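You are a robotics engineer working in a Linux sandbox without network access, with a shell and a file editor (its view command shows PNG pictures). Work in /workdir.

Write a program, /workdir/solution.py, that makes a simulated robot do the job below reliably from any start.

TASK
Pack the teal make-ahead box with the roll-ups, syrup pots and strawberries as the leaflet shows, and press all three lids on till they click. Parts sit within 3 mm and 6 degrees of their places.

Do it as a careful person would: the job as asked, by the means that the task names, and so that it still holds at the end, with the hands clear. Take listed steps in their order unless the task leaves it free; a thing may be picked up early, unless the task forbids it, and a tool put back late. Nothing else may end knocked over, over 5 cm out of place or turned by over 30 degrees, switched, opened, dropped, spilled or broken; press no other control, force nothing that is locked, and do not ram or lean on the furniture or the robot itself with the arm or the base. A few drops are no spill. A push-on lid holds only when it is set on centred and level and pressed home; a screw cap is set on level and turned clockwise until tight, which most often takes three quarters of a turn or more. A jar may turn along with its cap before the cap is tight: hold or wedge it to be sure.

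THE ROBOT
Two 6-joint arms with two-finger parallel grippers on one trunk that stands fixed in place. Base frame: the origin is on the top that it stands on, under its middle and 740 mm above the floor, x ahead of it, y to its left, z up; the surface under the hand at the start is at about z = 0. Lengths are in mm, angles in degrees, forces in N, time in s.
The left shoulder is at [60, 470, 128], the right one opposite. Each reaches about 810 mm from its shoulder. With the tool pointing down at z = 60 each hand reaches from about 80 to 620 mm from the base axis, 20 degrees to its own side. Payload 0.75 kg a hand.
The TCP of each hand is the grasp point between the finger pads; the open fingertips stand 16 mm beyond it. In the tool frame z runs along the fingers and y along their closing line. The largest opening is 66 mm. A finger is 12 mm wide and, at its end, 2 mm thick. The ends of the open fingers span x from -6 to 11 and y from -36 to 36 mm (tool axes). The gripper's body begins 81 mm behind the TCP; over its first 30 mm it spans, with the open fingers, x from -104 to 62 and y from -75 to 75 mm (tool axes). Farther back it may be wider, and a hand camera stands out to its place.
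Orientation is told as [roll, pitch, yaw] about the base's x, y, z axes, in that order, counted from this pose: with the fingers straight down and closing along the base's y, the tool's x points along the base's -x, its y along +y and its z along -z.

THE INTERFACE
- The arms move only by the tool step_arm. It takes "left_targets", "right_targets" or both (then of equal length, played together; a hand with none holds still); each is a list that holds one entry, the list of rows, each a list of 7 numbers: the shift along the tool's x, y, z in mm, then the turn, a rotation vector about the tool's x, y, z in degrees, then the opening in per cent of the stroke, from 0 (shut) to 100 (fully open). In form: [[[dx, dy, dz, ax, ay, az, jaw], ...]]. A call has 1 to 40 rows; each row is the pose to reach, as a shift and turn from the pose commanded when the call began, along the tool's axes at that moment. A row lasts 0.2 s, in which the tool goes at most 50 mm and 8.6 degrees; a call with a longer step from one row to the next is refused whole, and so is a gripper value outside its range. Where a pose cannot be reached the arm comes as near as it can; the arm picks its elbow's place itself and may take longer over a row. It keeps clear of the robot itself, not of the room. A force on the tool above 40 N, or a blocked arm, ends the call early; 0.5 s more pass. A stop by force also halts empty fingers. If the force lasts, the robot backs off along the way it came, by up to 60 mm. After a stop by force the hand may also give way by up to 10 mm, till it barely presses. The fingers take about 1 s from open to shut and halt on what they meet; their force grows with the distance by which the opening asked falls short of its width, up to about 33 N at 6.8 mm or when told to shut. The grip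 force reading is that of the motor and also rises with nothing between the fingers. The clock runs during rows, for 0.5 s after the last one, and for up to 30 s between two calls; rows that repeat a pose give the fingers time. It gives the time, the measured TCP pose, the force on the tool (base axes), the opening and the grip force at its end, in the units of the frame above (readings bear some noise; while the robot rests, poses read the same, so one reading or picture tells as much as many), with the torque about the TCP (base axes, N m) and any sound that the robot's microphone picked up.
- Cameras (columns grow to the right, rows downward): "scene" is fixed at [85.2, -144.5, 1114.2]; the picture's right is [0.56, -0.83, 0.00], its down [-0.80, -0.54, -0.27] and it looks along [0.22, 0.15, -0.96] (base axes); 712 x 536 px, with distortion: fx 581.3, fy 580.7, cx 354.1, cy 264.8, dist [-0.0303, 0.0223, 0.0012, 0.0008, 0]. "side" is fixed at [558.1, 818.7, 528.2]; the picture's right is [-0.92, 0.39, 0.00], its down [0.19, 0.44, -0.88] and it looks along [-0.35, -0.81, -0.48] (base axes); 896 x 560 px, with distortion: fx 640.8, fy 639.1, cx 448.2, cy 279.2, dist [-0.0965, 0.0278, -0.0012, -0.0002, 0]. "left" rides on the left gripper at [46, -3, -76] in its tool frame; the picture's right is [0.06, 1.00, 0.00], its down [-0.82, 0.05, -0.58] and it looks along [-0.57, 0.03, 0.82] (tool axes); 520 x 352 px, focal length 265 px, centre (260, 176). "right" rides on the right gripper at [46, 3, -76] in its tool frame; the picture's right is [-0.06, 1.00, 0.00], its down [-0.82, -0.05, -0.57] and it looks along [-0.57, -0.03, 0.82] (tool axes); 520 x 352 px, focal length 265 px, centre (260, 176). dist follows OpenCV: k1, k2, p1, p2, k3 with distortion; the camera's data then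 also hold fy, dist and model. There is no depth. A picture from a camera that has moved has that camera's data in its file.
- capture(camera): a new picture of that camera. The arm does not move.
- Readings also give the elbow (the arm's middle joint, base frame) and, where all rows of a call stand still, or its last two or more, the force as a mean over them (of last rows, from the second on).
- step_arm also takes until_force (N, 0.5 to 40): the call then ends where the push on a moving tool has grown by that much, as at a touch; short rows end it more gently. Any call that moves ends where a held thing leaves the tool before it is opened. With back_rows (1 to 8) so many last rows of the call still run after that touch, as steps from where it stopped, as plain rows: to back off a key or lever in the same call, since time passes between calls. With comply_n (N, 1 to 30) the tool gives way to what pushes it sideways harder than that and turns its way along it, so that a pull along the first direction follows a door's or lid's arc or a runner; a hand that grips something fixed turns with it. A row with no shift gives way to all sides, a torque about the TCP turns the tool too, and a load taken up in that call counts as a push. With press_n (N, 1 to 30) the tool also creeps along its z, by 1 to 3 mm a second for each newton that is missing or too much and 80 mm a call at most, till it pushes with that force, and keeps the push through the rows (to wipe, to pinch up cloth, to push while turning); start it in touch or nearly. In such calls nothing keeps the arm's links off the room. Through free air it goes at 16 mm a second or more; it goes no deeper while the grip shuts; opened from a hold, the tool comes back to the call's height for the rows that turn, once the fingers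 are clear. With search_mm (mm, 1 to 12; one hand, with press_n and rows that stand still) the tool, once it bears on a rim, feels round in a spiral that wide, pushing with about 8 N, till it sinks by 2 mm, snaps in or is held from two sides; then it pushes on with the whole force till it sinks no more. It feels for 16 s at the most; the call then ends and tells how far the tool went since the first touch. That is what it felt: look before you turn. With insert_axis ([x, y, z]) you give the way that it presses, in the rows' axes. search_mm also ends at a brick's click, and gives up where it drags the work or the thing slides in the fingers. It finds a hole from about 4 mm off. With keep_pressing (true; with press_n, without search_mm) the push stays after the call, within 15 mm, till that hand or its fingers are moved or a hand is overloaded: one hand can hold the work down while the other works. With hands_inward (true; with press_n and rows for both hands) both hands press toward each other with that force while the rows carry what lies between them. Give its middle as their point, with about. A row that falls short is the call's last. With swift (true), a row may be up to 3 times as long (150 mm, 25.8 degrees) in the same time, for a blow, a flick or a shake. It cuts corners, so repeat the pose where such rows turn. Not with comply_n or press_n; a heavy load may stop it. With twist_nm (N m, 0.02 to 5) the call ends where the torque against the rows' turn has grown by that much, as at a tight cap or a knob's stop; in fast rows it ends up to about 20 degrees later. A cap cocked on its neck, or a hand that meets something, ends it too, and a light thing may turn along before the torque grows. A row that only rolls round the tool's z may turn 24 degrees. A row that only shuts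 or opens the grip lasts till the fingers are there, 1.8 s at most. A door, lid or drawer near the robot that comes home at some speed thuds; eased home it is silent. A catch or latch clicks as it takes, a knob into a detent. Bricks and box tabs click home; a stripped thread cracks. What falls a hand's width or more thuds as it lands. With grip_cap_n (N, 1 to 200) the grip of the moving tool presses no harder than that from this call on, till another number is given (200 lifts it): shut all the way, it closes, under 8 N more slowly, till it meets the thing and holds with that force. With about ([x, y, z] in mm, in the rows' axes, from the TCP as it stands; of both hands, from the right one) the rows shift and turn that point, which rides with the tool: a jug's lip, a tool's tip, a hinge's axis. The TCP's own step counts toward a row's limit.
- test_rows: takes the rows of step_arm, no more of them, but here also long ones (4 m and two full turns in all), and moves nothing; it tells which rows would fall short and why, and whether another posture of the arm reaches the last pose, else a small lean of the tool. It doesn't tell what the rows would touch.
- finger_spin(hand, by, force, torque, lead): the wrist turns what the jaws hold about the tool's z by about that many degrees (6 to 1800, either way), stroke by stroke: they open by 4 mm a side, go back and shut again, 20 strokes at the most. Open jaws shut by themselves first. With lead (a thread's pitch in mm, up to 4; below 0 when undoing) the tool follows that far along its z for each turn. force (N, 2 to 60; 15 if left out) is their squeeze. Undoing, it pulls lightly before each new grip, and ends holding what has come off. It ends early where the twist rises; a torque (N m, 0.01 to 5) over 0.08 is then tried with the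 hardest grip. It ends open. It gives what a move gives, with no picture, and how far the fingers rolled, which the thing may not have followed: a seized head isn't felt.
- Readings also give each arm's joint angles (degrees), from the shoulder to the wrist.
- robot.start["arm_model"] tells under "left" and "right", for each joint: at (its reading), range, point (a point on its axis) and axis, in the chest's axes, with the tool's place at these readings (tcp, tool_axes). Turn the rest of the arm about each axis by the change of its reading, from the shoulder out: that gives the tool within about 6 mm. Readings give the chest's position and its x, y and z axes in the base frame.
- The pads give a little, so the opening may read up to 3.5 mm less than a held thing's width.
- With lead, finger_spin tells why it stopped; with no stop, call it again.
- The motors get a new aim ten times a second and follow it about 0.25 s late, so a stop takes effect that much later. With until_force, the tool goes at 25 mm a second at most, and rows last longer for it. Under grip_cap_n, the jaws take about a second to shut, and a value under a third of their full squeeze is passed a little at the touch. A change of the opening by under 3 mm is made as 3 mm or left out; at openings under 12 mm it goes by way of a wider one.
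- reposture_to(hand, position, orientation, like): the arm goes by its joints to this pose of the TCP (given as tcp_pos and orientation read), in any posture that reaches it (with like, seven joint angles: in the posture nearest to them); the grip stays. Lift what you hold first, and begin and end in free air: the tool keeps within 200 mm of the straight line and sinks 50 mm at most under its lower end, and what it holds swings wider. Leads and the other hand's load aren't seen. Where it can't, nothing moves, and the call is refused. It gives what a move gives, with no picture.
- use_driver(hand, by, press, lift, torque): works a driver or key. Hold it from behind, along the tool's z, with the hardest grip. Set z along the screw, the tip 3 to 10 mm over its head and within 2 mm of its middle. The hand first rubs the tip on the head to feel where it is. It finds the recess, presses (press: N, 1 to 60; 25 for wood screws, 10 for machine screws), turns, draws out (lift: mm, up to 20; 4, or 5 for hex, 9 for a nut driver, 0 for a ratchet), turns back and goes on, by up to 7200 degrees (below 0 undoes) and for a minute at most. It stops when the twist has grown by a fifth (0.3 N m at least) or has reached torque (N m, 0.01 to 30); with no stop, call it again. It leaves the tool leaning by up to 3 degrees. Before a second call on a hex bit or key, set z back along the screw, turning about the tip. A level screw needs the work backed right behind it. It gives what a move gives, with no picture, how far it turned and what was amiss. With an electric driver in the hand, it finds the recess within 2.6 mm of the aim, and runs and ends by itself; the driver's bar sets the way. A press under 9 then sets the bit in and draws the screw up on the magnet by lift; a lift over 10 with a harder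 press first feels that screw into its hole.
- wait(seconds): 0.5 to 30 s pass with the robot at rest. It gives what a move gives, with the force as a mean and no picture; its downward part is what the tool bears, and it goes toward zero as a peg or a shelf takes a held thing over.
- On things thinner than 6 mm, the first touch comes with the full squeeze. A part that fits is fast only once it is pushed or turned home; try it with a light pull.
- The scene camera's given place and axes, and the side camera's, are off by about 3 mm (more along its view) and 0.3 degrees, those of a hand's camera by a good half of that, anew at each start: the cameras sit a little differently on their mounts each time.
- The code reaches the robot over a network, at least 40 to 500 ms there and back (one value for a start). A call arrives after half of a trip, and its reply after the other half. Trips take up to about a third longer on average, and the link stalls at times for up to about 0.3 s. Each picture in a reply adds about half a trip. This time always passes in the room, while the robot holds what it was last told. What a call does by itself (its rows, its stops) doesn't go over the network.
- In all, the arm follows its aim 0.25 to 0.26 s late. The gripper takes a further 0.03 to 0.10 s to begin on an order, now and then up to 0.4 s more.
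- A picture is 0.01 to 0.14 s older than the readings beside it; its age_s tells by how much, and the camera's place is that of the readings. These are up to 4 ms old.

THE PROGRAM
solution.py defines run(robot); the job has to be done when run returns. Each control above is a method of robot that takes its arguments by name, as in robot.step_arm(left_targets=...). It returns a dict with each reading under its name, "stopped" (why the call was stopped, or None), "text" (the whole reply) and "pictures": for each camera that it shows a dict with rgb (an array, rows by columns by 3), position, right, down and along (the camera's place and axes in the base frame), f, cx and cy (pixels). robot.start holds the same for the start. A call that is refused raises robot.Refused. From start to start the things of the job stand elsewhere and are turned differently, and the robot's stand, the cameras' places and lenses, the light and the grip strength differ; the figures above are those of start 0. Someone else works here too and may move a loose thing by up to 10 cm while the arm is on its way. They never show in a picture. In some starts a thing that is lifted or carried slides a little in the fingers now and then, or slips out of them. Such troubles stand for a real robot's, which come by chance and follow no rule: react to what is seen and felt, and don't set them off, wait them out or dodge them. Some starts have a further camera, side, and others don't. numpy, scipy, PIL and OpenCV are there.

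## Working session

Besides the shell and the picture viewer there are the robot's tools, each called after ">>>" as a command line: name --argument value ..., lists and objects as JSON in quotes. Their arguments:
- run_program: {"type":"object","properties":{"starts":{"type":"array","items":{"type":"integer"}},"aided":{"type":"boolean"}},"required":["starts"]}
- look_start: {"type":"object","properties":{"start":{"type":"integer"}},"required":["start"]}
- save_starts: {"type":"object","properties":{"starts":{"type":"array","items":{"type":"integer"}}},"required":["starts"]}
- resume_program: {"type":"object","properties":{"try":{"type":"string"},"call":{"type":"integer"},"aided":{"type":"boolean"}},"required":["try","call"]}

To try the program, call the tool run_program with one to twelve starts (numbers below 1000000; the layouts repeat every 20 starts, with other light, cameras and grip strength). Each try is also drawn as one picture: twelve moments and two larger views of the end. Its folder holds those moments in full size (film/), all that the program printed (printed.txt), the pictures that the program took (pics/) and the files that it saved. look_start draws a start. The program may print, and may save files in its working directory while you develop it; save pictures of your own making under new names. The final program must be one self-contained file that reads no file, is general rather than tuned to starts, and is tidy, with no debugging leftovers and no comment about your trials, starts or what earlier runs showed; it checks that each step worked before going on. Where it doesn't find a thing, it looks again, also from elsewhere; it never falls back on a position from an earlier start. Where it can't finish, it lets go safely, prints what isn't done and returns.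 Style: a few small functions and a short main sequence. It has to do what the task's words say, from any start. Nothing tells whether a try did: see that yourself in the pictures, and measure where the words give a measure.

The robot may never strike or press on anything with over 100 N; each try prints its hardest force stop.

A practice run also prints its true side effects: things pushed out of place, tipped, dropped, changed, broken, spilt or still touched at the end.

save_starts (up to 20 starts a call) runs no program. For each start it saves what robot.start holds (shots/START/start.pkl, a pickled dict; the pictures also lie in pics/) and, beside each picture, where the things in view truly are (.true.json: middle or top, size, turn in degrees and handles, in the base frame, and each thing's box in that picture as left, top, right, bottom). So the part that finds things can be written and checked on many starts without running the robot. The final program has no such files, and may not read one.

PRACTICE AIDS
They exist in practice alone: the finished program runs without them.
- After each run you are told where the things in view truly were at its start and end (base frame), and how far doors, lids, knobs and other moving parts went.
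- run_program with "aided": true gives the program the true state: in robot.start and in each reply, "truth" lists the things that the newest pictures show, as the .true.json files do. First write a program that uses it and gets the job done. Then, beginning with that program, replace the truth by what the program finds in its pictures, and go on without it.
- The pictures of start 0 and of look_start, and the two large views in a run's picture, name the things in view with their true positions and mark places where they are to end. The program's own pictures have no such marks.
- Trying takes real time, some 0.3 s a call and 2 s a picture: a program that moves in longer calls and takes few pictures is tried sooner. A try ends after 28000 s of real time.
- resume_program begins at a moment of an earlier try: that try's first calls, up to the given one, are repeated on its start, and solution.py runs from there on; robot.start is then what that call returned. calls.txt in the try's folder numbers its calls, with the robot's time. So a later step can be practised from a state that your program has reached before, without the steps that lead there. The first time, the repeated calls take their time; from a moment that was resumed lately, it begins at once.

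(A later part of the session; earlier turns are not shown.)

>>> run_program --starts '[0,2,3,5,6,8,9,13,15,16]' --aided true

```text
start 0: the program ran to its end; ended at 1033 s after 474 calls; force stops 0; side effects: none; picture: runs/063_start0/film.png
truly, at the start (base frame, mm): make-ahead box middle [344.0, -11.0, 28.0], turned -83.0 degrees; long divider middle [283.0, -260.0, 27.0], turned -90.0 degrees; short divider middle [243.0, -225.0, 27.0], turned -90.0 degrees; roll-up rack middle [395.0, 359.0, 24.0], turned 87.0 degrees; french toast roll-up middle [484.0, 225.0, 22.0], turned -90.0 degrees; french toast roll-up middle [428.0, 225.0, 22.0], turned -90.0 degrees; french toast roll-up middle [372.0, 225.0, 22.0], turned -90.0 degrees; french toast roll-up middle [316.0, 225.0, 22.0], turned -90.0 degrees; syrup pot middle [260.0, 410.0, 21.0], turned -90.0 degrees; garnish strawberry middle [253.0, 260.0, 21.0], turned -90.0 degrees; syrup pot middle [260.0, 335.0, 21.0], turned -90.0 degrees; garnish strawberry middle [253.0, 185.0, 21.0], turned -90.0 degrees; syrup pot lid middle [132.0, -285.0, 5.0], turned 85.0 degrees; syrup pot lid middle [264.0, -447.0, 9.0], turned -79.0 degrees; make-ahead box lid middle [415.0, -315.0, 18.0], turned -90.0 degrees; make-ahead box leaflet middle [630.0, -10.0, 133.0], turned -90.0 degrees
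truly, at the end (base frame, mm): make-ahead box middle [182.0, 4.0, 28.0], turned -90.0 degrees; long divider middle [182.0, -3.0, 27.0], turned 0.0 degrees; short divider middle [182.0, -57.0, 27.0], turned -90.0 degrees; roll-up rack middle [395.0, 359.0, 24.0], turned 87.0 degrees; french toast roll-up middle [484.0, 225.0, 22.0], turned -90.0 degrees; french toast roll-up middle [428.0, 225.0, 22.0], turned -90.0 degrees; french toast roll-up middle [372.0, 225.0, 22.0], turned -90.0 degrees; french toast roll-up middle [316.0, 225.0, 22.0], turned -90.0 degrees; syrup pot middle [260.0, 410.0, 21.0], turned -90.0 degrees; garnish strawberry middle [286.0, 268.0, 16.0], turned -109.0 degrees; syrup pot middle [260.0, 335.0, 21.0], turned -90.0 degrees; garnish strawberry middle [255.0, 188.0, 17.0], turned -83.0 degrees; syrup pot lid middle [132.0, -285.0, 5.0], turned 85.0 degrees; syrup pot lid middle [264.0, -447.0, 9.0], turned -79.0 degrees; make-ahead box lid middle [415.0, -315.0, 18.0], turned -90.0 degrees; box lid tray middle [365.0, -315.0, 8.0], turned -90.0 degrees

start 2: the program ran to its end; ended at 1510 s after 716 calls; force stops 0; side effects: none; picture: runs/063_start2/film.png
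truly, at the start (base frame, mm): make-ahead box middle [314.0, 85.0, 28.0], turned -93.0 degrees; long divider middle [283.0, -160.0, 27.0], turned -90.0 degrees; short divider middle [243.0, -125.0, 27.0], turned -90.0 degrees; roll-up rack middle [400.0, 489.0, 24.0], turned -90.0 degrees; french toast roll-up middle [474.0, 334.0, 22.0], turned -90.0 degrees; french toast roll-up middle [418.0, 334.0, 22.0], turned -90.0 degrees; french toast roll-up middle [362.0, 334.0, 22.0], turned -90.0 degrees; french toast roll-up middle [306.0, 334.0, 22.0], turned -90.0 degrees; syrup pot middle [250.0, 519.0, 21.0], turned -90.0 degrees; garnish strawberry middle [244.0, 369.0, 21.0], turned -90.0 degrees; syrup pot middle [266.0, 442.0, 21.0], turned -26.0 degrees; garnish strawberry middle [244.0, 294.0, 21.0], turned -90.0 degrees; syrup pot lid middle [104.0, -283.0, 5.0], turned -76.0 degrees; syrup pot lid middle [255.0, -325.0, 9.0], turned -90.0 degrees; make-ahead box lid middle [411.0, -180.0, 18.0], turned 89.0 degrees; box lid tray middle [365.0, -215.0, 8.0], turned -90.0 degrees
truly, at the end (base frame, mm): make-ahead box middle [190.0, 74.0, 28.0], turned -91.0 degrees; long divider middle [191.0, 66.0, 27.0], turned 179.0 degrees; short divider middle [189.0, 14.0, 27.0], turned -91.0 degrees; roll-up rack middle [400.0, 490.0, 24.0], turned -90.0 degrees; french toast roll-up middle [475.0, 335.0, 22.0], turned -90.0 degrees; french toast roll-up middle [419.0, 335.0, 22.0], turned -90.0 degrees; french toast roll-up middle [363.0, 334.0, 22.0], turned -90.0 degrees; french toast roll-up middle [307.0, 334.0, 22.0], turned -90.0 degrees; syrup pot middle [249.0, 518.0, 21.0], turned -89.0 degrees; garnish strawberry middle [250.0, 366.0, 21.0], turned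 -82.0 degrees; syrup pot middle [266.0, 441.0, 21.0], turned -26.0 degrees; garnish strawberry middle [237.0, 37.0, 20.0], turned 1.0 degrees; syrup pot lid middle [104.0, -283.0, 5.0], turned -76.0 degrees; syrup pot lid middle [255.0, -325.0, 9.0], turned -90.0 degrees; make-ahead box lid middle [411.0, -180.0, 18.0], turned 89.0 degrees; roll-up tray middle [355.0, 404.0, 9.0], turned -90.0 degrees

start 3: the program ran to its end; ended at 1454 s after 706 calls; force stops 0; side effects: none; picture: runs/063_start3/film.png
truly, at the start (base frame, mm): make-ahead box middle [363.0, -5.0, 28.0], turned -92.0 degrees; long divider middle [283.0, -260.0, 27.0], turned -90.0 degrees; short divider middle [243.0, -225.0, 27.0], turned -90.0 degrees; roll-up rack middle [410.0, 380.0, 24.0], turned -90.0 degrees; french toast roll-up middle [484.0, 225.0, 22.0], turned -90.0 degrees; french toast roll-up middle [428.0, 225.0, 22.0], turned -90.0 degrees; french toast roll-up middle [372.0, 225.0, 22.0], turned -90.0 degrees; french toast roll-up middle [316.0, 225.0, 22.0], turned -90.0 degrees; syrup pot middle [239.0, 432.0, 21.0], turned -100.0 degrees; garnish strawberry middle [253.0, 260.0, 21.0], turned -90.0 degrees; syrup pot middle [260.0, 335.0, 21.0], turned -90.0 degrees; garnish strawberry middle [253.0, 185.0, 21.0], turned -90.0 degrees; syrup pot lid middle [139.0, -303.0, 5.0], turned 36.0 degrees; syrup pot lid middle [255.0, -425.0, 9.0], turned -90.0 degrees; make-ahead box lid middle [415.0, -315.0, 18.0], turned -90.0 degrees; roll-up tray middle [365.0, 295.0, 9.0], turned -90.0 degrees
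truly, at the end (base frame, mm): make-ahead box middle [196.0, -3.0, 28.0], turned -90.0 degrees; long divider middle [197.0, -12.0, 27.0], turned 0.0 degrees; short divider middle [196.0, -64.0, 27.0], turned -91.0 degrees; roll-up rack middle [410.0, 380.0, 24.0], turned -90.0 degrees; french toast roll-up middle [484.0, 225.0, 22.0], turned -90.0 degrees; french toast roll-up middle [428.0, 225.0, 22.0], turned -90.0 degrees; french toast roll-up middle [372.0, 225.0, 22.0], turned -90.0 degrees; french toast roll-up middle [316.0, 225.0, 22.0], turned -90.0 degrees; syrup pot middle [239.0, 432.0, 21.0], turned -100.0 degrees; garnish strawberry middle [242.0, -31.0, 20.0], turned 8.0 degrees; syrup pot middle [260.0, 335.0, 21.0], turned -90.0 degrees; garnish strawberry middle [257.0, 185.0, 21.0], turned -74.0 degrees; syrup pot lid middle [139.0, -303.0, 5.0], turned 36.0 degrees; syrup pot lid middle [255.0, -425.0, 9.0], turned -90.0 degrees; make-ahead box lid middle [415.0, -315.0, 18.0], turned -90.0 degrees; box lid tray middle [365.0, -315.0, 8.0], turned -90.0 degrees

start 5: the program ran to its end; ended at 894 s after 480 calls; force stops 0; side effects: none; picture: runs/063_start5/film.png
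truly, at the start (base frame, mm): make-ahead box middle [294.0, -12.0, 28.0], turned -5.0 degrees; long divider middle [283.0, -260.0, 27.0], turned -90.0 degrees; short divider middle [243.0, -225.0, 27.0], turned -90.0 degrees; roll-up rack middle [410.0, 380.0, 24.0], turned -90.0 degrees; french toast roll-up middle [485.0, 254.0, 22.0], turned 108.0 degrees; french toast roll-up middle [430.0, 225.0, 22.0], turned -90.0 degrees; french toast roll-up middle [374.0, 225.0, 22.0], turned -90.0 degrees; french toast roll-up middle [318.0, 225.0, 22.0], turned -90.0 degrees; syrup pot middle [260.0, 410.0, 21.0], turned -90.0 degrees; garnish strawberry middle [253.0, 260.0, 21.0], turned -90.0 degrees; syrup pot middle [260.0, 335.0, 21.0], turned -90.0 degrees; garnish strawberry middle [253.0, 185.0, 21.0], turned -90.0 degrees; syrup pot lid middle [112.0, -308.0, 5.0], turned -100.0 degrees; syrup pot lid middle [255.0, -425.0, 9.0], turned -90.0 degrees; make-ahead box lid middle [415.0, -315.0, 18.0], turned -90.0 degrees; roll-up tray middle [365.0, 295.0, 9.0], turned -90.0 degrees
truly, at the end (base frame, mm): make-ahead box middle [198.0, 5.0, 28.0], turned -91.0 degrees; long divider middle [197.0, -3.0, 27.0], turned 179.0 degrees; short divider middle [196.0, -56.0, 27.0], turned -90.0 degrees; roll-up rack middle [410.0, 380.0, 24.0], turned -90.0 degrees; french toast roll-up middle [485.0, 254.0, 22.0], turned 107.0 degrees; french toast roll-up middle [430.0, 225.0, 22.0], turned -90.0 degrees; french toast roll-up middle [374.0, 225.0, 22.0], turned -90.0 degrees; french toast roll-up middle [318.0, 225.0, 22.0], turned -90.0 degrees; syrup pot middle [260.0, 410.0, 21.0], turned -90.0 degrees; garnish strawberry middle [272.0, 263.0, 23.0],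 turned 90.0 degrees; syrup pot middle [260.0, 335.0, 21.0], turned -90.0 degrees; garnish strawberry middle [225.0, 90.0, 21.0], turned -16.0 degrees; syrup pot lid middle [112.0, -308.0, 5.0], turned -100.0 degrees; syrup pot lid middle [255.0, -425.0, 9.0], turned -90.0 degrees; make-ahead box lid middle [415.0, -315.0, 18.0], turned -90.0 degrees; box lid tray middle [365.0, -315.0, 8.0], turned -90.0 degrees

start 6: the program ran to its end; ended at 1551 s after 713 calls; force stops 0; side effects: none; picture: runs/063_start6/film.png
truly, at the start (base frame, mm): make-ahead box middle [367.0, -14.0, 28.0], turned -90.0 degrees; long divider middle [112.0, -264.0, 23.0], turned -69.0 degrees; short divider middle [243.0, -225.0, 27.0], turned -90.0 degrees; roll-up rack middle [392.0, 386.0, 24.0], turned -86.0 degrees; french toast roll-up middle [475.0, 236.0, 22.0], turned -86.0 degrees; french toast roll-up middle [419.0, 232.0, 22.0], turned -87.0 degrees; french toast roll-up middle [363.0, 229.0, 22.0], turned -86.0 degrees; french toast roll-up middle [307.0, 225.0, 22.0], turned -87.0 degrees; syrup pot middle [240.0, 406.0, 21.0], turned -86.0 degrees; garnish strawberry middle [242.0, 256.0, 21.0], turned -86.0 degrees; syrup pot middle [264.0, 330.0, 21.0], turned -148.0 degrees; garnish strawberry middle [247.0, 181.0, 21.0], turned -86.0 degrees; syrup pot lid middle [245.0, -345.0, 9.0], turned -90.0 degrees; syrup pot lid middle [272.0, -441.0, 9.0], turned -143.0 degrees; make-ahead box lid middle [415.0, -315.0, 18.0], turned -90.0 degrees; roll-up tray middle [352.0, 298.0, 9.0], turned -86.0 degrees
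truly, at the end (base frame, mm): make-ahead box middle [199.0, 0.0, 28.0], turned -90.0 degrees; long divider middle [199.0, -8.0, 27.0], turned -180.0 degrees; short divider middle [200.0, -60.0, 27.0], turned -89.0 degrees; roll-up rack middle [392.0, 386.0, 24.0], turned -87.0 degrees; french toast roll-up middle [475.0, 235.0, 22.0], turned -87.0 degrees; french toast roll-up middle [419.0, 232.0, 22.0], turned -87.0 degrees; french toast roll-up middle [363.0, 229.0, 22.0], turned -87.0 degrees; french toast roll-up middle [307.0, 225.0, 22.0], turned -87.0 degrees; syrup pot middle [240.0, 407.0, 21.0], turned -87.0 degrees; garnish strawberry middle [259.0, 276.0, 21.0], turned -72.0 degrees; syrup pot middle [264.0, 330.0, 21.0], turned -148.0 degrees; garnish strawberry middle [153.0, -35.0, 20.0], turned 1.0 degrees; syrup pot lid middle [245.0, -345.0, 9.0], turned -90.0 degrees; syrup pot lid middle [272.0, -441.0, 9.0], turned -143.0 degrees; make-ahead box lid middle [415.0, -315.0, 18.0], turned -90.0 degrees; box lid tray middle [365.0, -315.0, 8.0], turned -90.0 degrees

start 8: the program ran to its end; ended at 800 s after 379 calls; force stops 0; side effects: none; picture: runs/063_start8/film.png
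truly, at the start (base frame, mm): make-ahead box middle [363.0, -12.0, 28.0], turned -23.0 degrees; long divider middle [283.0, -260.0, 27.0], turned -90.0 degrees; short divider middle [243.0, -225.0, 27.0], turned -90.0 degrees; roll-up rack middle [410.0, 380.0, 24.0], turned -90.0 degrees; french toast roll-up middle [484.0, 225.0, 22.0], turned -90.0 degrees; french toast roll-up middle [428.0, 225.0, 22.0], turned -90.0 degrees; french toast roll-up middle [372.0, 225.0, 22.0], turned -90.0 degrees; french toast roll-up middle [316.0, 225.0, 22.0], turned -90.0 degrees; syrup pot middle [260.0, 410.0, 21.0], turned -90.0 degrees; garnish strawberry middle [253.0, 260.0, 21.0], turned -90.0 degrees; syrup pot middle [260.0, 335.0, 21.0], turned -90.0 degrees; garnish strawberry middle [253.0, 185.0, 21.0], turned -90.0 degrees; syrup pot lid middle [54.0, -272.0, 5.0], turned 47.0 degrees; syrup pot lid middle [255.0, -425.0, 9.0], turned -90.0 degrees; make-ahead box lid middle [415.0, -315.0, 18.0], turned -90.0 degrees; roll-up tray middle [365.0, 295.0, 9.0], turned -90.0 degrees
truly, at the end (base frame, mm): make-ahead box middle [190.0, 6.0, 28.0], turned -90.0 degrees; long divider middle [190.0, -2.0, 27.0], turned 0.0 degrees; short divider middle [191.0, -55.0, 27.0], turned -90.0 degrees; roll-up rack middle [410.0, 380.0, 24.0], turned -90.0 degrees; french toast roll-up middle [484.0, 225.0, 22.0], turned -90.0 degrees; french toast roll-up middle [428.0, 225.0, 22.0], turned -90.0 degrees; french toast roll-up middle [372.0, 225.0, 22.0], turned -90.0 degrees; french toast roll-up middle [316.0, 225.0, 22.0], turned -90.0 degrees; syrup pot middle [260.0, 410.0, 21.0], turned -90.0 degrees; garnish strawberry middle [235.0, -23.0, 20.0], turned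 7.0 degrees; syrup pot middle [260.0, 335.0, 21.0], turned -90.0 degrees; garnish strawberry middle [228.0, 234.0, 19.0], turned 69.0 degrees; syrup pot lid middle [54.0, -272.0, 5.0], turned 47.0 degrees; syrup pot lid middle [255.0, -425.0, 9.0], turned -90.0 degrees; make-ahead box lid middle [415.0, -315.0, 18.0], turned -90.0 degrees; box lid tray middle [365.0, -315.0, 8.0], turned -90.0 degrees

start 9: the program ran to its end; ended at 818 s after 430 calls; force stops 0; side effects: none; picture: runs/063_start9/film.png
truly, at the start (base frame, mm): make-ahead box middle [328.0, 100.0, 28.0], turned -89.0 degrees; long divider middle [283.0, -160.0, 27.0], turned -90.0 degrees; short divider middle [243.0, -125.0, 27.0], turned -90.0 degrees; roll-up rack middle [418.0, 449.0, 25.0], turned -97.0 degrees; french toast roll-up middle [484.0, 325.0, 22.0], turned -90.0 degrees; french toast roll-up middle [428.0, 325.0, 22.0], turned -90.0 degrees; french toast roll-up middle [372.0, 325.0, 22.0], turned -90.0 degrees; french toast roll-up middle [316.0, 325.0, 22.0], turned -90.0 degrees; syrup pot middle [260.0, 510.0, 21.0], turned -90.0 degrees; garnish strawberry middle [253.0, 360.0, 21.0], turned -90.0 degrees; syrup pot middle [260.0, 435.0, 21.0], turned -90.0 degrees; garnish strawberry middle [253.0, 285.0, 21.0], turned -90.0 degrees; syrup pot lid middle [140.0, -298.0, 5.0], turned -79.0 degrees; syrup pot lid middle [255.0, -325.0, 9.0], turned -90.0 degrees; make-ahead box lid middle [415.0, -215.0, 18.0], turned -90.0 degrees; roll-up tray middle [365.0, 395.0, 9.0], turned -90.0 degrees
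truly, at the end (base frame, mm): make-ahead box middle [198.0, 73.0, 28.0], turned -90.0 degrees; long divider middle [198.0, 64.0, 27.0], turned 180.0 degrees; short divider middle [197.0, 12.0, 27.0], turned -91.0 degrees; roll-up rack middle [418.0, 450.0, 25.0], turned -96.0 degrees; french toast roll-up middle [484.0, 326.0, 22.0], turned -90.0 degrees; french toast roll-up middle [428.0, 326.0, 22.0], turned -90.0 degrees; french toast roll-up middle [372.0, 325.0, 22.0], turned -90.0 degrees; french toast roll-up middle [316.0, 325.0, 22.0], turned -90.0 degrees; syrup pot middle [259.0, 510.0, 21.0], turned -90.0 degrees; garnish strawberry middle [278.0, 361.0, 16.0], turned -136.0 degrees; syrup pot middle [260.0, 435.0, 21.0], turned -90.0 degrees; garnish strawberry middle [259.0, 290.0, 17.0], turned -75.0 degrees; syrup pot lid middle [140.0, -298.0, 5.0], turned -79.0 degrees; syrup pot lid middle [255.0, -325.0, 9.0], turned -90.0 degrees; make-ahead box lid middle [415.0, -215.0, 18.0], turned -90.0 degrees; roll-up tray middle [365.0, 395.0, 9.0], turned -90.0 degrees

start 13: the program ran to its end; ended at 573 s after 302 calls; force stops 1, the hardest at 40 N; side effects: none; picture: runs/063_start13/film.png
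truly, at the start (base frame, mm): make-ahead box middle [271.0, -3.0, 28.0], turned 164.0 degrees; long divider middle [283.0, -260.0, 27.0], turned -90.0 degrees; short divider middle [243.0, -225.0, 27.0], turned -90.0 degrees; roll-up rack middle [410.0, 380.0, 24.0], turned -90.0 degrees; french toast roll-up middle [484.0, 225.0, 22.0], turned -90.0 degrees; french toast roll-up middle [428.0, 225.0, 22.0], turned -90.0 degrees; french toast roll-up middle [372.0, 225.0, 22.0], turned -90.0 degrees; french toast roll-up middle [316.0, 225.0, 22.0], turned -90.0 degrees; syrup pot middle [260.0, 410.0, 21.0], turned -90.0 degrees; garnish strawberry middle [253.0, 260.0, 21.0], turned -90.0 degrees; syrup pot middle [260.0, 335.0, 21.0], turned -90.0 degrees; garnish strawberry middle [253.0, 185.0, 21.0], turned -90.0 degrees; syrup pot lid middle [99.0, -278.0, 5.0], turned -92.0 degrees; syrup pot lid middle [267.0, -443.0, 9.0], turned -103.0 degrees; make-ahead box lid middle [415.0, -315.0, 18.0], turned -90.0 degrees; roll-up tray middle [365.0, 295.0, 9.0], turned -90.0 degrees
truly, at the end (base frame, mm): make-ahead box middle [199.0, 11.0, 28.0], turned -87.0 degrees; long divider middle [281.0, -255.0, 18.0], turned -83.0 degrees; short divider middle [242.0, -225.0, 27.0], turned -90.0 degrees; roll-up rack middle [440.0, 388.0, 24.0], turned -106.0 degrees; french toast roll-up middle [469.0, 219.0, 22.0], turned -106.0 degrees; french toast roll-up middle [415.0, 234.0, 22.0], turned -106.0 degrees; french toast roll-up middle [361.0, 249.0, 22.0], turned -106.0 degrees; french toast roll-up middle [307.0, 263.0, 22.0], turned -106.0 degrees; syrup pot middle [302.0, 457.0, 21.0], turned -105.0 degrees; garnish strawberry middle [255.0, 313.0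, 21.0], turned -105.0 degrees; syrup pot middle [283.0, 384.0, 21.0], turned -105.0 degrees; garnish strawberry middle [235.0, 241.0, 21.0], turned -105.0 degrees; syrup pot lid middle [99.0, -278.0, 5.0], turned -92.0 degrees; syrup pot lid middle [267.0, -443.0, 9.0], turned -103.0 degrees; make-ahead box lid middle [415.0, -315.0, 18.0], turned -90.0 degrees; box lid tray middle [365.0, -315.0, 8.0], turned -90.0 degrees
Setback: stopped in row 6 (right hand): the force on the tool passed its limit at 40 N (the readings are from after the stop); the commanded pose is now the measured one
Setback: the long divider has tipped in the fingers
Setback: the box is not where it was
Setback: the long divider does not go in
Setback: the long divider has tipped in the fingers
Setback: the long divider is not where it was
Setback: the long divider is not where it was
Setback: the long divider is not where it was
Setback: the long divider is not where it was
Setback: the long divider is not where it was
Setback: the long divider is not where it was
Setback: the long divider is not where it was
Setback: the long divider is not where it was
Setback: the long divider is not where it was
Traceback (most recent call last):
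  File "solution.py", line 2011, in run
    for seat in seats[:3]: fill(room, seat, [other.thing for other in seats])
                           ~~~~^^^^^^^^^^^^^^^^^^^^^^^^^^^^^^^^^^^^^^^^^^^^^^
  File "solution.py", line 1948, in g
    return f(*a, **k)
  File "solution.py", line 1801, in fill
    raise Stuck(f"the {seat.kind.name} could not be put in place")
<run_path>.Stuck: the long divider could not be put in place

start 15: the program ran to its end; ended at 1675 s after 719 calls; force stops 0; side effects: none; picture: runs/063_start15/film.png
truly, at the start (base frame, mm): make-ahead box middle [336.0, -10.0, 28.0], turned -84.0 degrees; long divider middle [283.0, -260.0, 27.0], turned -90.0 degrees; short divider middle [243.0, -225.0, 27.0], turned -90.0 degrees; roll-up rack middle [410.0, 380.0, 24.0], turned -90.0 degrees; french toast roll-up middle [484.0, 225.0, 22.0], turned -90.0 degrees; french toast roll-up middle [428.0, 225.0, 22.0], turned -90.0 degrees; french toast roll-up middle [372.0, 225.0, 22.0], turned -90.0 degrees; french toast roll-up middle [316.0, 225.0, 22.0], turned -90.0 degrees; syrup pot middle [254.0, 420.0, 21.0], turned -49.0 degrees; garnish strawberry middle [253.0, 260.0, 21.0], turned -90.0 degrees; syrup pot middle [260.0, 335.0, 21.0], turned -90.0 degrees; garnish strawberry middle [253.0, 185.0, 21.0], turned -90.0 degrees; syrup pot lid middle [132.0, -354.0, 5.0], turned 161.0 degrees; syrup pot lid middle [255.0, -425.0, 9.0], turned -90.0 degrees; make-ahead box lid middle [415.0, -315.0, 18.0], turned -90.0 degrees; roll-up tray middle [365.0, 295.0, 9.0], turned -90.0 degrees
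truly, at the end (base frame, mm): make-ahead box middle [186.0, 6.0, 28.0], turned -90.0 degrees; long divider middle [186.0, -1.0, 27.0], turned 0.0 degrees; short divider middle [187.0, -55.0, 27.0], turned -90.0 degrees; roll-up rack middle [403.0, 386.0, 24.0], turned -87.0 degrees; french toast roll-up middle [485.0, 235.0, 22.0], turned -87.0 degrees; french toast roll-up middle [429.0, 232.0, 22.0], turned -87.0 degrees; french toast roll-up middle [373.0, 229.0, 22.0], turned -87.0 degrees; french toast roll-up middle [317.0, 226.0, 22.0], turned -87.0 degrees; syrup pot middle [245.0, 417.0, 21.0], turned -46.0 degrees; garnish strawberry middle [248.0, 255.0, 21.0], turned -86.0 degrees; syrup pot middle [256.0, 333.0, 21.0], turned -87.0 degrees; garnish strawberry middle [139.0, -29.0, 20.0], turned 1.0 degrees; syrup pot lid middle [132.0, -354.0, 5.0], turned 161.0 degrees; syrup pot lid middle [255.0, -425.0, 9.0], turned -90.0 degrees; make-ahead box lid middle [415.0, -315.0, 18.0], turned -90.0 degrees; box lid tray middle [365.0, -315.0, 8.0], turned -90.0 degrees

start 16: the program ran to its end; ended at 832 s after 437 calls; force stops 0; side effects: none; picture: runs/063_start16/film.png
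truly, at the start (base frame, mm): make-ahead box middle [338.0, 88.0, 28.0], turned -96.0 degrees; long divider middle [283.0, -160.0, 27.0], turned -90.0 degrees; short divider middle [243.0, -125.0, 27.0], turned -90.0 degrees; roll-up rack middle [410.0, 480.0, 24.0], turned -90.0 degrees; french toast roll-up middle [484.0, 325.0, 22.0], turned -90.0 degrees; french toast roll-up middle [428.0, 325.0, 22.0], turned -90.0 degrees; french toast roll-up middle [372.0, 325.0, 22.0], turned -90.0 degrees; french toast roll-up middle [316.0, 325.0, 22.0], turned -90.0 degrees; syrup pot middle [281.0, 517.0, 21.0], turned -117.0 degrees; garnish strawberry middle [253.0, 360.0, 21.0], turned -90.0 degrees; syrup pot middle [260.0, 435.0, 21.0], turned -90.0 degrees; garnish strawberry middle [253.0, 285.0, 21.0], turned -90.0 degrees; syrup pot lid middle [75.0, -299.0, 5.0], turned -66.0 degrees; syrup pot lid middle [247.0, -334.0, 9.0], turned -33.0 degrees; make-ahead box lid middle [415.0, -215.0, 18.0], turned -90.0 degrees; roll-up tray middle [365.0, 395.0, 9.0], turned -90.0 degrees
truly, at the end (base frame, mm): make-ahead box middle [198.0, 77.0, 28.0], turned -91.0 degrees; long divider middle [198.0, 69.0, 27.0], turned 179.0 degrees; short divider middle [197.0, 17.0, 27.0], turned -91.0 degrees; roll-up rack middle [409.0, 481.0, 24.0], turned -89.0 degrees; french toast roll-up middle [484.0, 327.0, 22.0], turned -89.0 degrees; french toast roll-up middle [428.0, 326.0, 22.0], turned -89.0 degrees; french toast roll-up middle [372.0, 326.0, 22.0], turned -89.0 degrees; french toast roll-up middle [316.0, 325.0, 22.0], turned -89.0 degrees; syrup pot middle [280.0, 517.0, 21.0], turned -116.0 degrees; garnish strawberry middle [272.0, 362.0, 16.0],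 turned -128.0 degrees; syrup pot middle [259.0, 435.0, 21.0], turned -89.0 degrees; garnish strawberry middle [258.0, 271.0, 16.0], turned 134.0 degrees; syrup pot lid middle [75.0, -299.0, 5.0], turned -66.0 degrees; syrup pot lid middle [247.0, -334.0, 9.0], turned -33.0 degrees; make-ahead box lid middle [415.0, -215.0, 18.0], turned -90.0 degrees; roll-up tray middle [365.0, 395.0, 9.0], turned -89.0 degrees
```

```bash
cd /workdir && grep -n "PRINT\|^-- " runs/063_start13/trace.txt | head -70 | cut -c1-140
```

```text
34:-- fill box
35:-- approach box right
42:-- grasp box right
50:-- insert box right
51:-- carry box right
65:-- let_go box right
69:-- approach box left
76:-- fill long divider
77:-- approach long divider right
84:-- grasp long divider right
92:-- insert long divider right
93:-- carry long divider right
120:PRINT Setback: stopped in row 6 (right hand): the force on the tool passed its limit at 40 N (the readings are from after the stop); the
122:-- recover
126:-- insert long divider right
127:-- carry long divider right
134:-- let_go long divider right
138:PRINT Setback: the long divider has tipped in the fingers
140:-- recover
142:-- approach long divider right
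149:-- grasp long divider right
157:-- insert long divider right
158:-- carry long divider right
163:PRINT Setback: the box is not where it was
165:-- recover
170:-- fill box
171:-- approach box left
178:-- grasp box left
186:-- insert box left
187:-- carry box left
202:-- let_go box left
206:-- approach box left
213:-- insert long divider right
214:-- carry long divider right
244:PRINT Setback: the long divider does not go in
246:-- recover
251:-- insert long divider right
252:-- carry long divider right
275:-- let_go long divider right
279:PRINT Setback: the long divider has tipped in the fingers
281:-- recover
283:-- approach long divider right
287:PRINT Setback: the long divider is not where it was
289:-- recover
298:-- approach long divider right
302:PRINT Setback: the long divider is not where it was
304:-- recover
309:-- approach long divider right
312:PRINT Setback: the long divider is not where it was
314:-- recover
319:-- approach long divider right
325:-- grasp long divider right
331:PRINT Setback: the long divider is not where it was
333:-- recover
341:-- approach long divider right
344:PRINT Setback: the long divider is not where it was
346:-- recover
351:-- approach long divider right
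356:PRINT Setback: the long divider is not where it was
358:-- recover
364:-- approach long divider right
367:PRINT Setback: the long divider is not where it was
369:-- recover
374:-- approach long divider right
377:PRINT Setback: the long divider is not where it was
379:-- recover
384:-- approach long divider right
387:PRINT Setback: the long divider is not where it was
389:-- recover
390:PRINT Traceback (most recent call last):
```

```bash
cd /workdir && grep -h "^RES\|GAVEUP" runs/063_start*/trace.txt | cut -c1-120 | sort | head -120
```

```text
GAVEUP
GAVEUP
GAVEUP 109
GAVEUP 114
GAVEUP 115
GAVEUP 115
GAVEUP 132
GAVEUP 132
GAVEUP 142
GAVEUP 142
RES 5 0 left -47 true -0.1 -1.0 -1 tilt 0 False [4, 41.3, 0, 0]
RES 5 0 left -47 true -0.1 -1.0 -1 tilt 0 False [5, 40.6, 0, 0]
RES 5 0 left -47 true -0.1 0.0 -1 tilt 0 False [5, 40.9, 0, 0]
RES 5 0 left -47 true -0.1 0.0 1 tilt 0 False [4, 40.5, 0, 0]
RES 5 0 left -47 true -0.1 0.0 1 tilt 0 False [5, 40.9, 0, 0]
RES 5 0 left -47 true -0.3 -0.4 0 tilt 0 False [5, 40.8, 0, 0]
RES 5 0 left -47 true -0.3 0.6 0 tilt 0 False [5, 40.8, 0, 0]
RES 5 0 left -47 true -1.1 0.0 0 tilt 0 False [6, 40.5, 0, 0]
RES 5 0 left -47 true -1.1 0.0 1 tilt 0 False [4, 40.5, 1, 0]
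RES 5 0 left -47 true -1.1 0.0 1 tilt 0 False [4, 41.2, 0, 0]
RES 5 0 left -47 true -2.1 0.0 0 tilt 0 False [5, 40.5, 0, 0]
RES 5 0 left -47 true -2.3 0.6 0 tilt 0 False [6, 40.6, 0, 0]
RES 5 0 left -47 true -4.1 -5.0 1 tilt 18 True [6, 40.8, 13, 18]
RES 5 0 left -47 true 0.7 -0.4 2 tilt 0 False [4, 41.4, 0, 0]
RES 5 0 left 47 true -0.1 -1.0 1 tilt 0 False [4, 40.3, 0, 0]
RES 5 0 left 47 true -1.1 -1.0 2 tilt 0 False [2, 40.5, 0, 0]
RES 5 0 left 47 true -1.1 -1.0 2 tilt 0 False [5, 41.1, 0, 0]
RES 5 0 left 47 true -1.1 -1.0 4 tilt 0 False [4, 39.8, 0, 0]
RES 5 0 left 47 true -1.9 -0.4 4 tilt 0 False [5, 40.3, 0, 0]
RES 5 0 left 47 true -2.1 -1.0 -1 tilt 0 False [5, 41.2, 0, 0]
RES 5 0 left 47 true -2.1 -3.0 4 tilt 18 True [5, 41.1, 13, 18]
RES 5 0 left 47 true -2.1 0.0 0 tilt 0 False [5, 40.6, 0, 0]
RES 5 0 left 47 true -3.9 -2.4 4 tilt 18 True [6, 40.4, 11, 18]
RES 5 0 left 47 true -4.1 -3.0 4 tilt 18 True [6, 40.3, 18, 18]
RES 5 0 left 47 true -7.1 -2.0 7 tilt 29 True [4, 40.2, 29, 29]
RES 5 0 left 47 true -7.1 -2.0 7 tilt 29 True [4, 40.5, 29, 29]
RES 5 0 left 47 true -8.1 -5.0 4 tilt 24 True [5, 40.6, 24, 24]
RES 5 0 left 47 true 0.1 -0.4 1 tilt 0 False [5, 40.3, 0, 0]
RES 5 0 left 47 true 0.1 -0.4 3 tilt 0 False [4, 40.0, 2, 0]
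RES 5 0 left 47 true 0.9 -1.0 1 tilt 0 False [4, 40.4, 0, 0]
RES 5 0 left 47 true 0.9 1.0 4 tilt 0 False [5, 40.8, 0, 0]
RES 5 5 left -47 true -0.1 0.0 2 tilt 0 False [9, 39.1, 0, 0]
RES 5 5 left -47 true -0.1 0.0 3 tilt 0 False [6, 40.3, 0, 0]
RES 5 5 left -47 true -0.1 1.0 1 tilt 0 False [6, 40.1, 0, 0]
RES 5 5 left -47 true -0.3 0.6 2 tilt 0 False [7, 40.8, 0, 0]
RES 5 5 left -47 true -1.1 1.0 5 tilt 0 False [5, 39.9, 0, 0]
RES 5 5 left -47 true -1.2 -2.4 6 tilt 18 True [6, 40.3, 17, 18]
RES 5 5 left -47 true 0.7 0.6 2 tilt 0 False [7, 40.4, 0, 0]
RES 5 5 left -47 true 0.9 0.0 -2 tilt 0 False [6, 40.6, 0, 0]
RES 5 5 left -47 true 0.9 0.0 0 tilt 0 False [7, 40.3, 0, 0]
RES 5 5 left -47 true 0.9 1.0 1 tilt 0 False [6, 40.3, 2, 0]
RES 5 5 left -47 true 0.9 1.0 2 tilt 0 False [6, 39.3, 0, 0]
RES 5 5 left -47 true 1.9 1.0 1 tilt 0 False [10, 38.0, 0, 0]
RES 5 5 left 47 true -0.1 0.0 1 tilt 0 False [8, 38.4, 0, 0]
RES 5 5 left 47 true -0.1 0.0 2 tilt 0 False [8, 38.3, 0, 0]
RES 5 5 left 47 true -0.1 0.0 4 tilt 0 False [7, 39.0, 0, 0]
RES 5 5 left 47 true -0.1 1.0 2 tilt 0 False [11, 36.0, 0, 0]
RES 5 5 left 47 true -0.1 1.0 3 tilt 0 False [7, 39.5, 0, 0]
RES 5 5 left 47 true -0.9 -0.4 2 tilt 0 False [9, 37.8, 0, 0]
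RES 5 5 left 47 true -0.9 1.6 3 tilt 0 False [7, 38.4, 0, 0]
RES 5 5 left 47 true -1.1 0.0 2 tilt 0 False [7, 39.6, 0, 0]
RES 5 5 left 47 true -1.1 0.0 3 tilt 0 False [7, 39.2, 0, 0]
RES 5 5 left 47 true -1.9 0.6 4 tilt 0 False [7, 40.0, 0, 0]
RES 5 5 left 47 true -9.1 -2.0 8 tilt 29 True [6, 39.4, 29, 29]
RES 5 5 left 47 true 0.1 -0.4 3 tilt 0 False [7, 39.2, 0, 0]
RES 5 5 left 47 true 0.9 0.0 1 tilt 0 False [7, 39.2, 0, 0]
RES 5 5 left 47 true 1.9 1.0 3 tilt 0 False [11, 37.2, 0, 0]
RES 5 5 left 47 true 2.1 0.7 4 tilt 0 False [7, 38.5, 0, 0]
```

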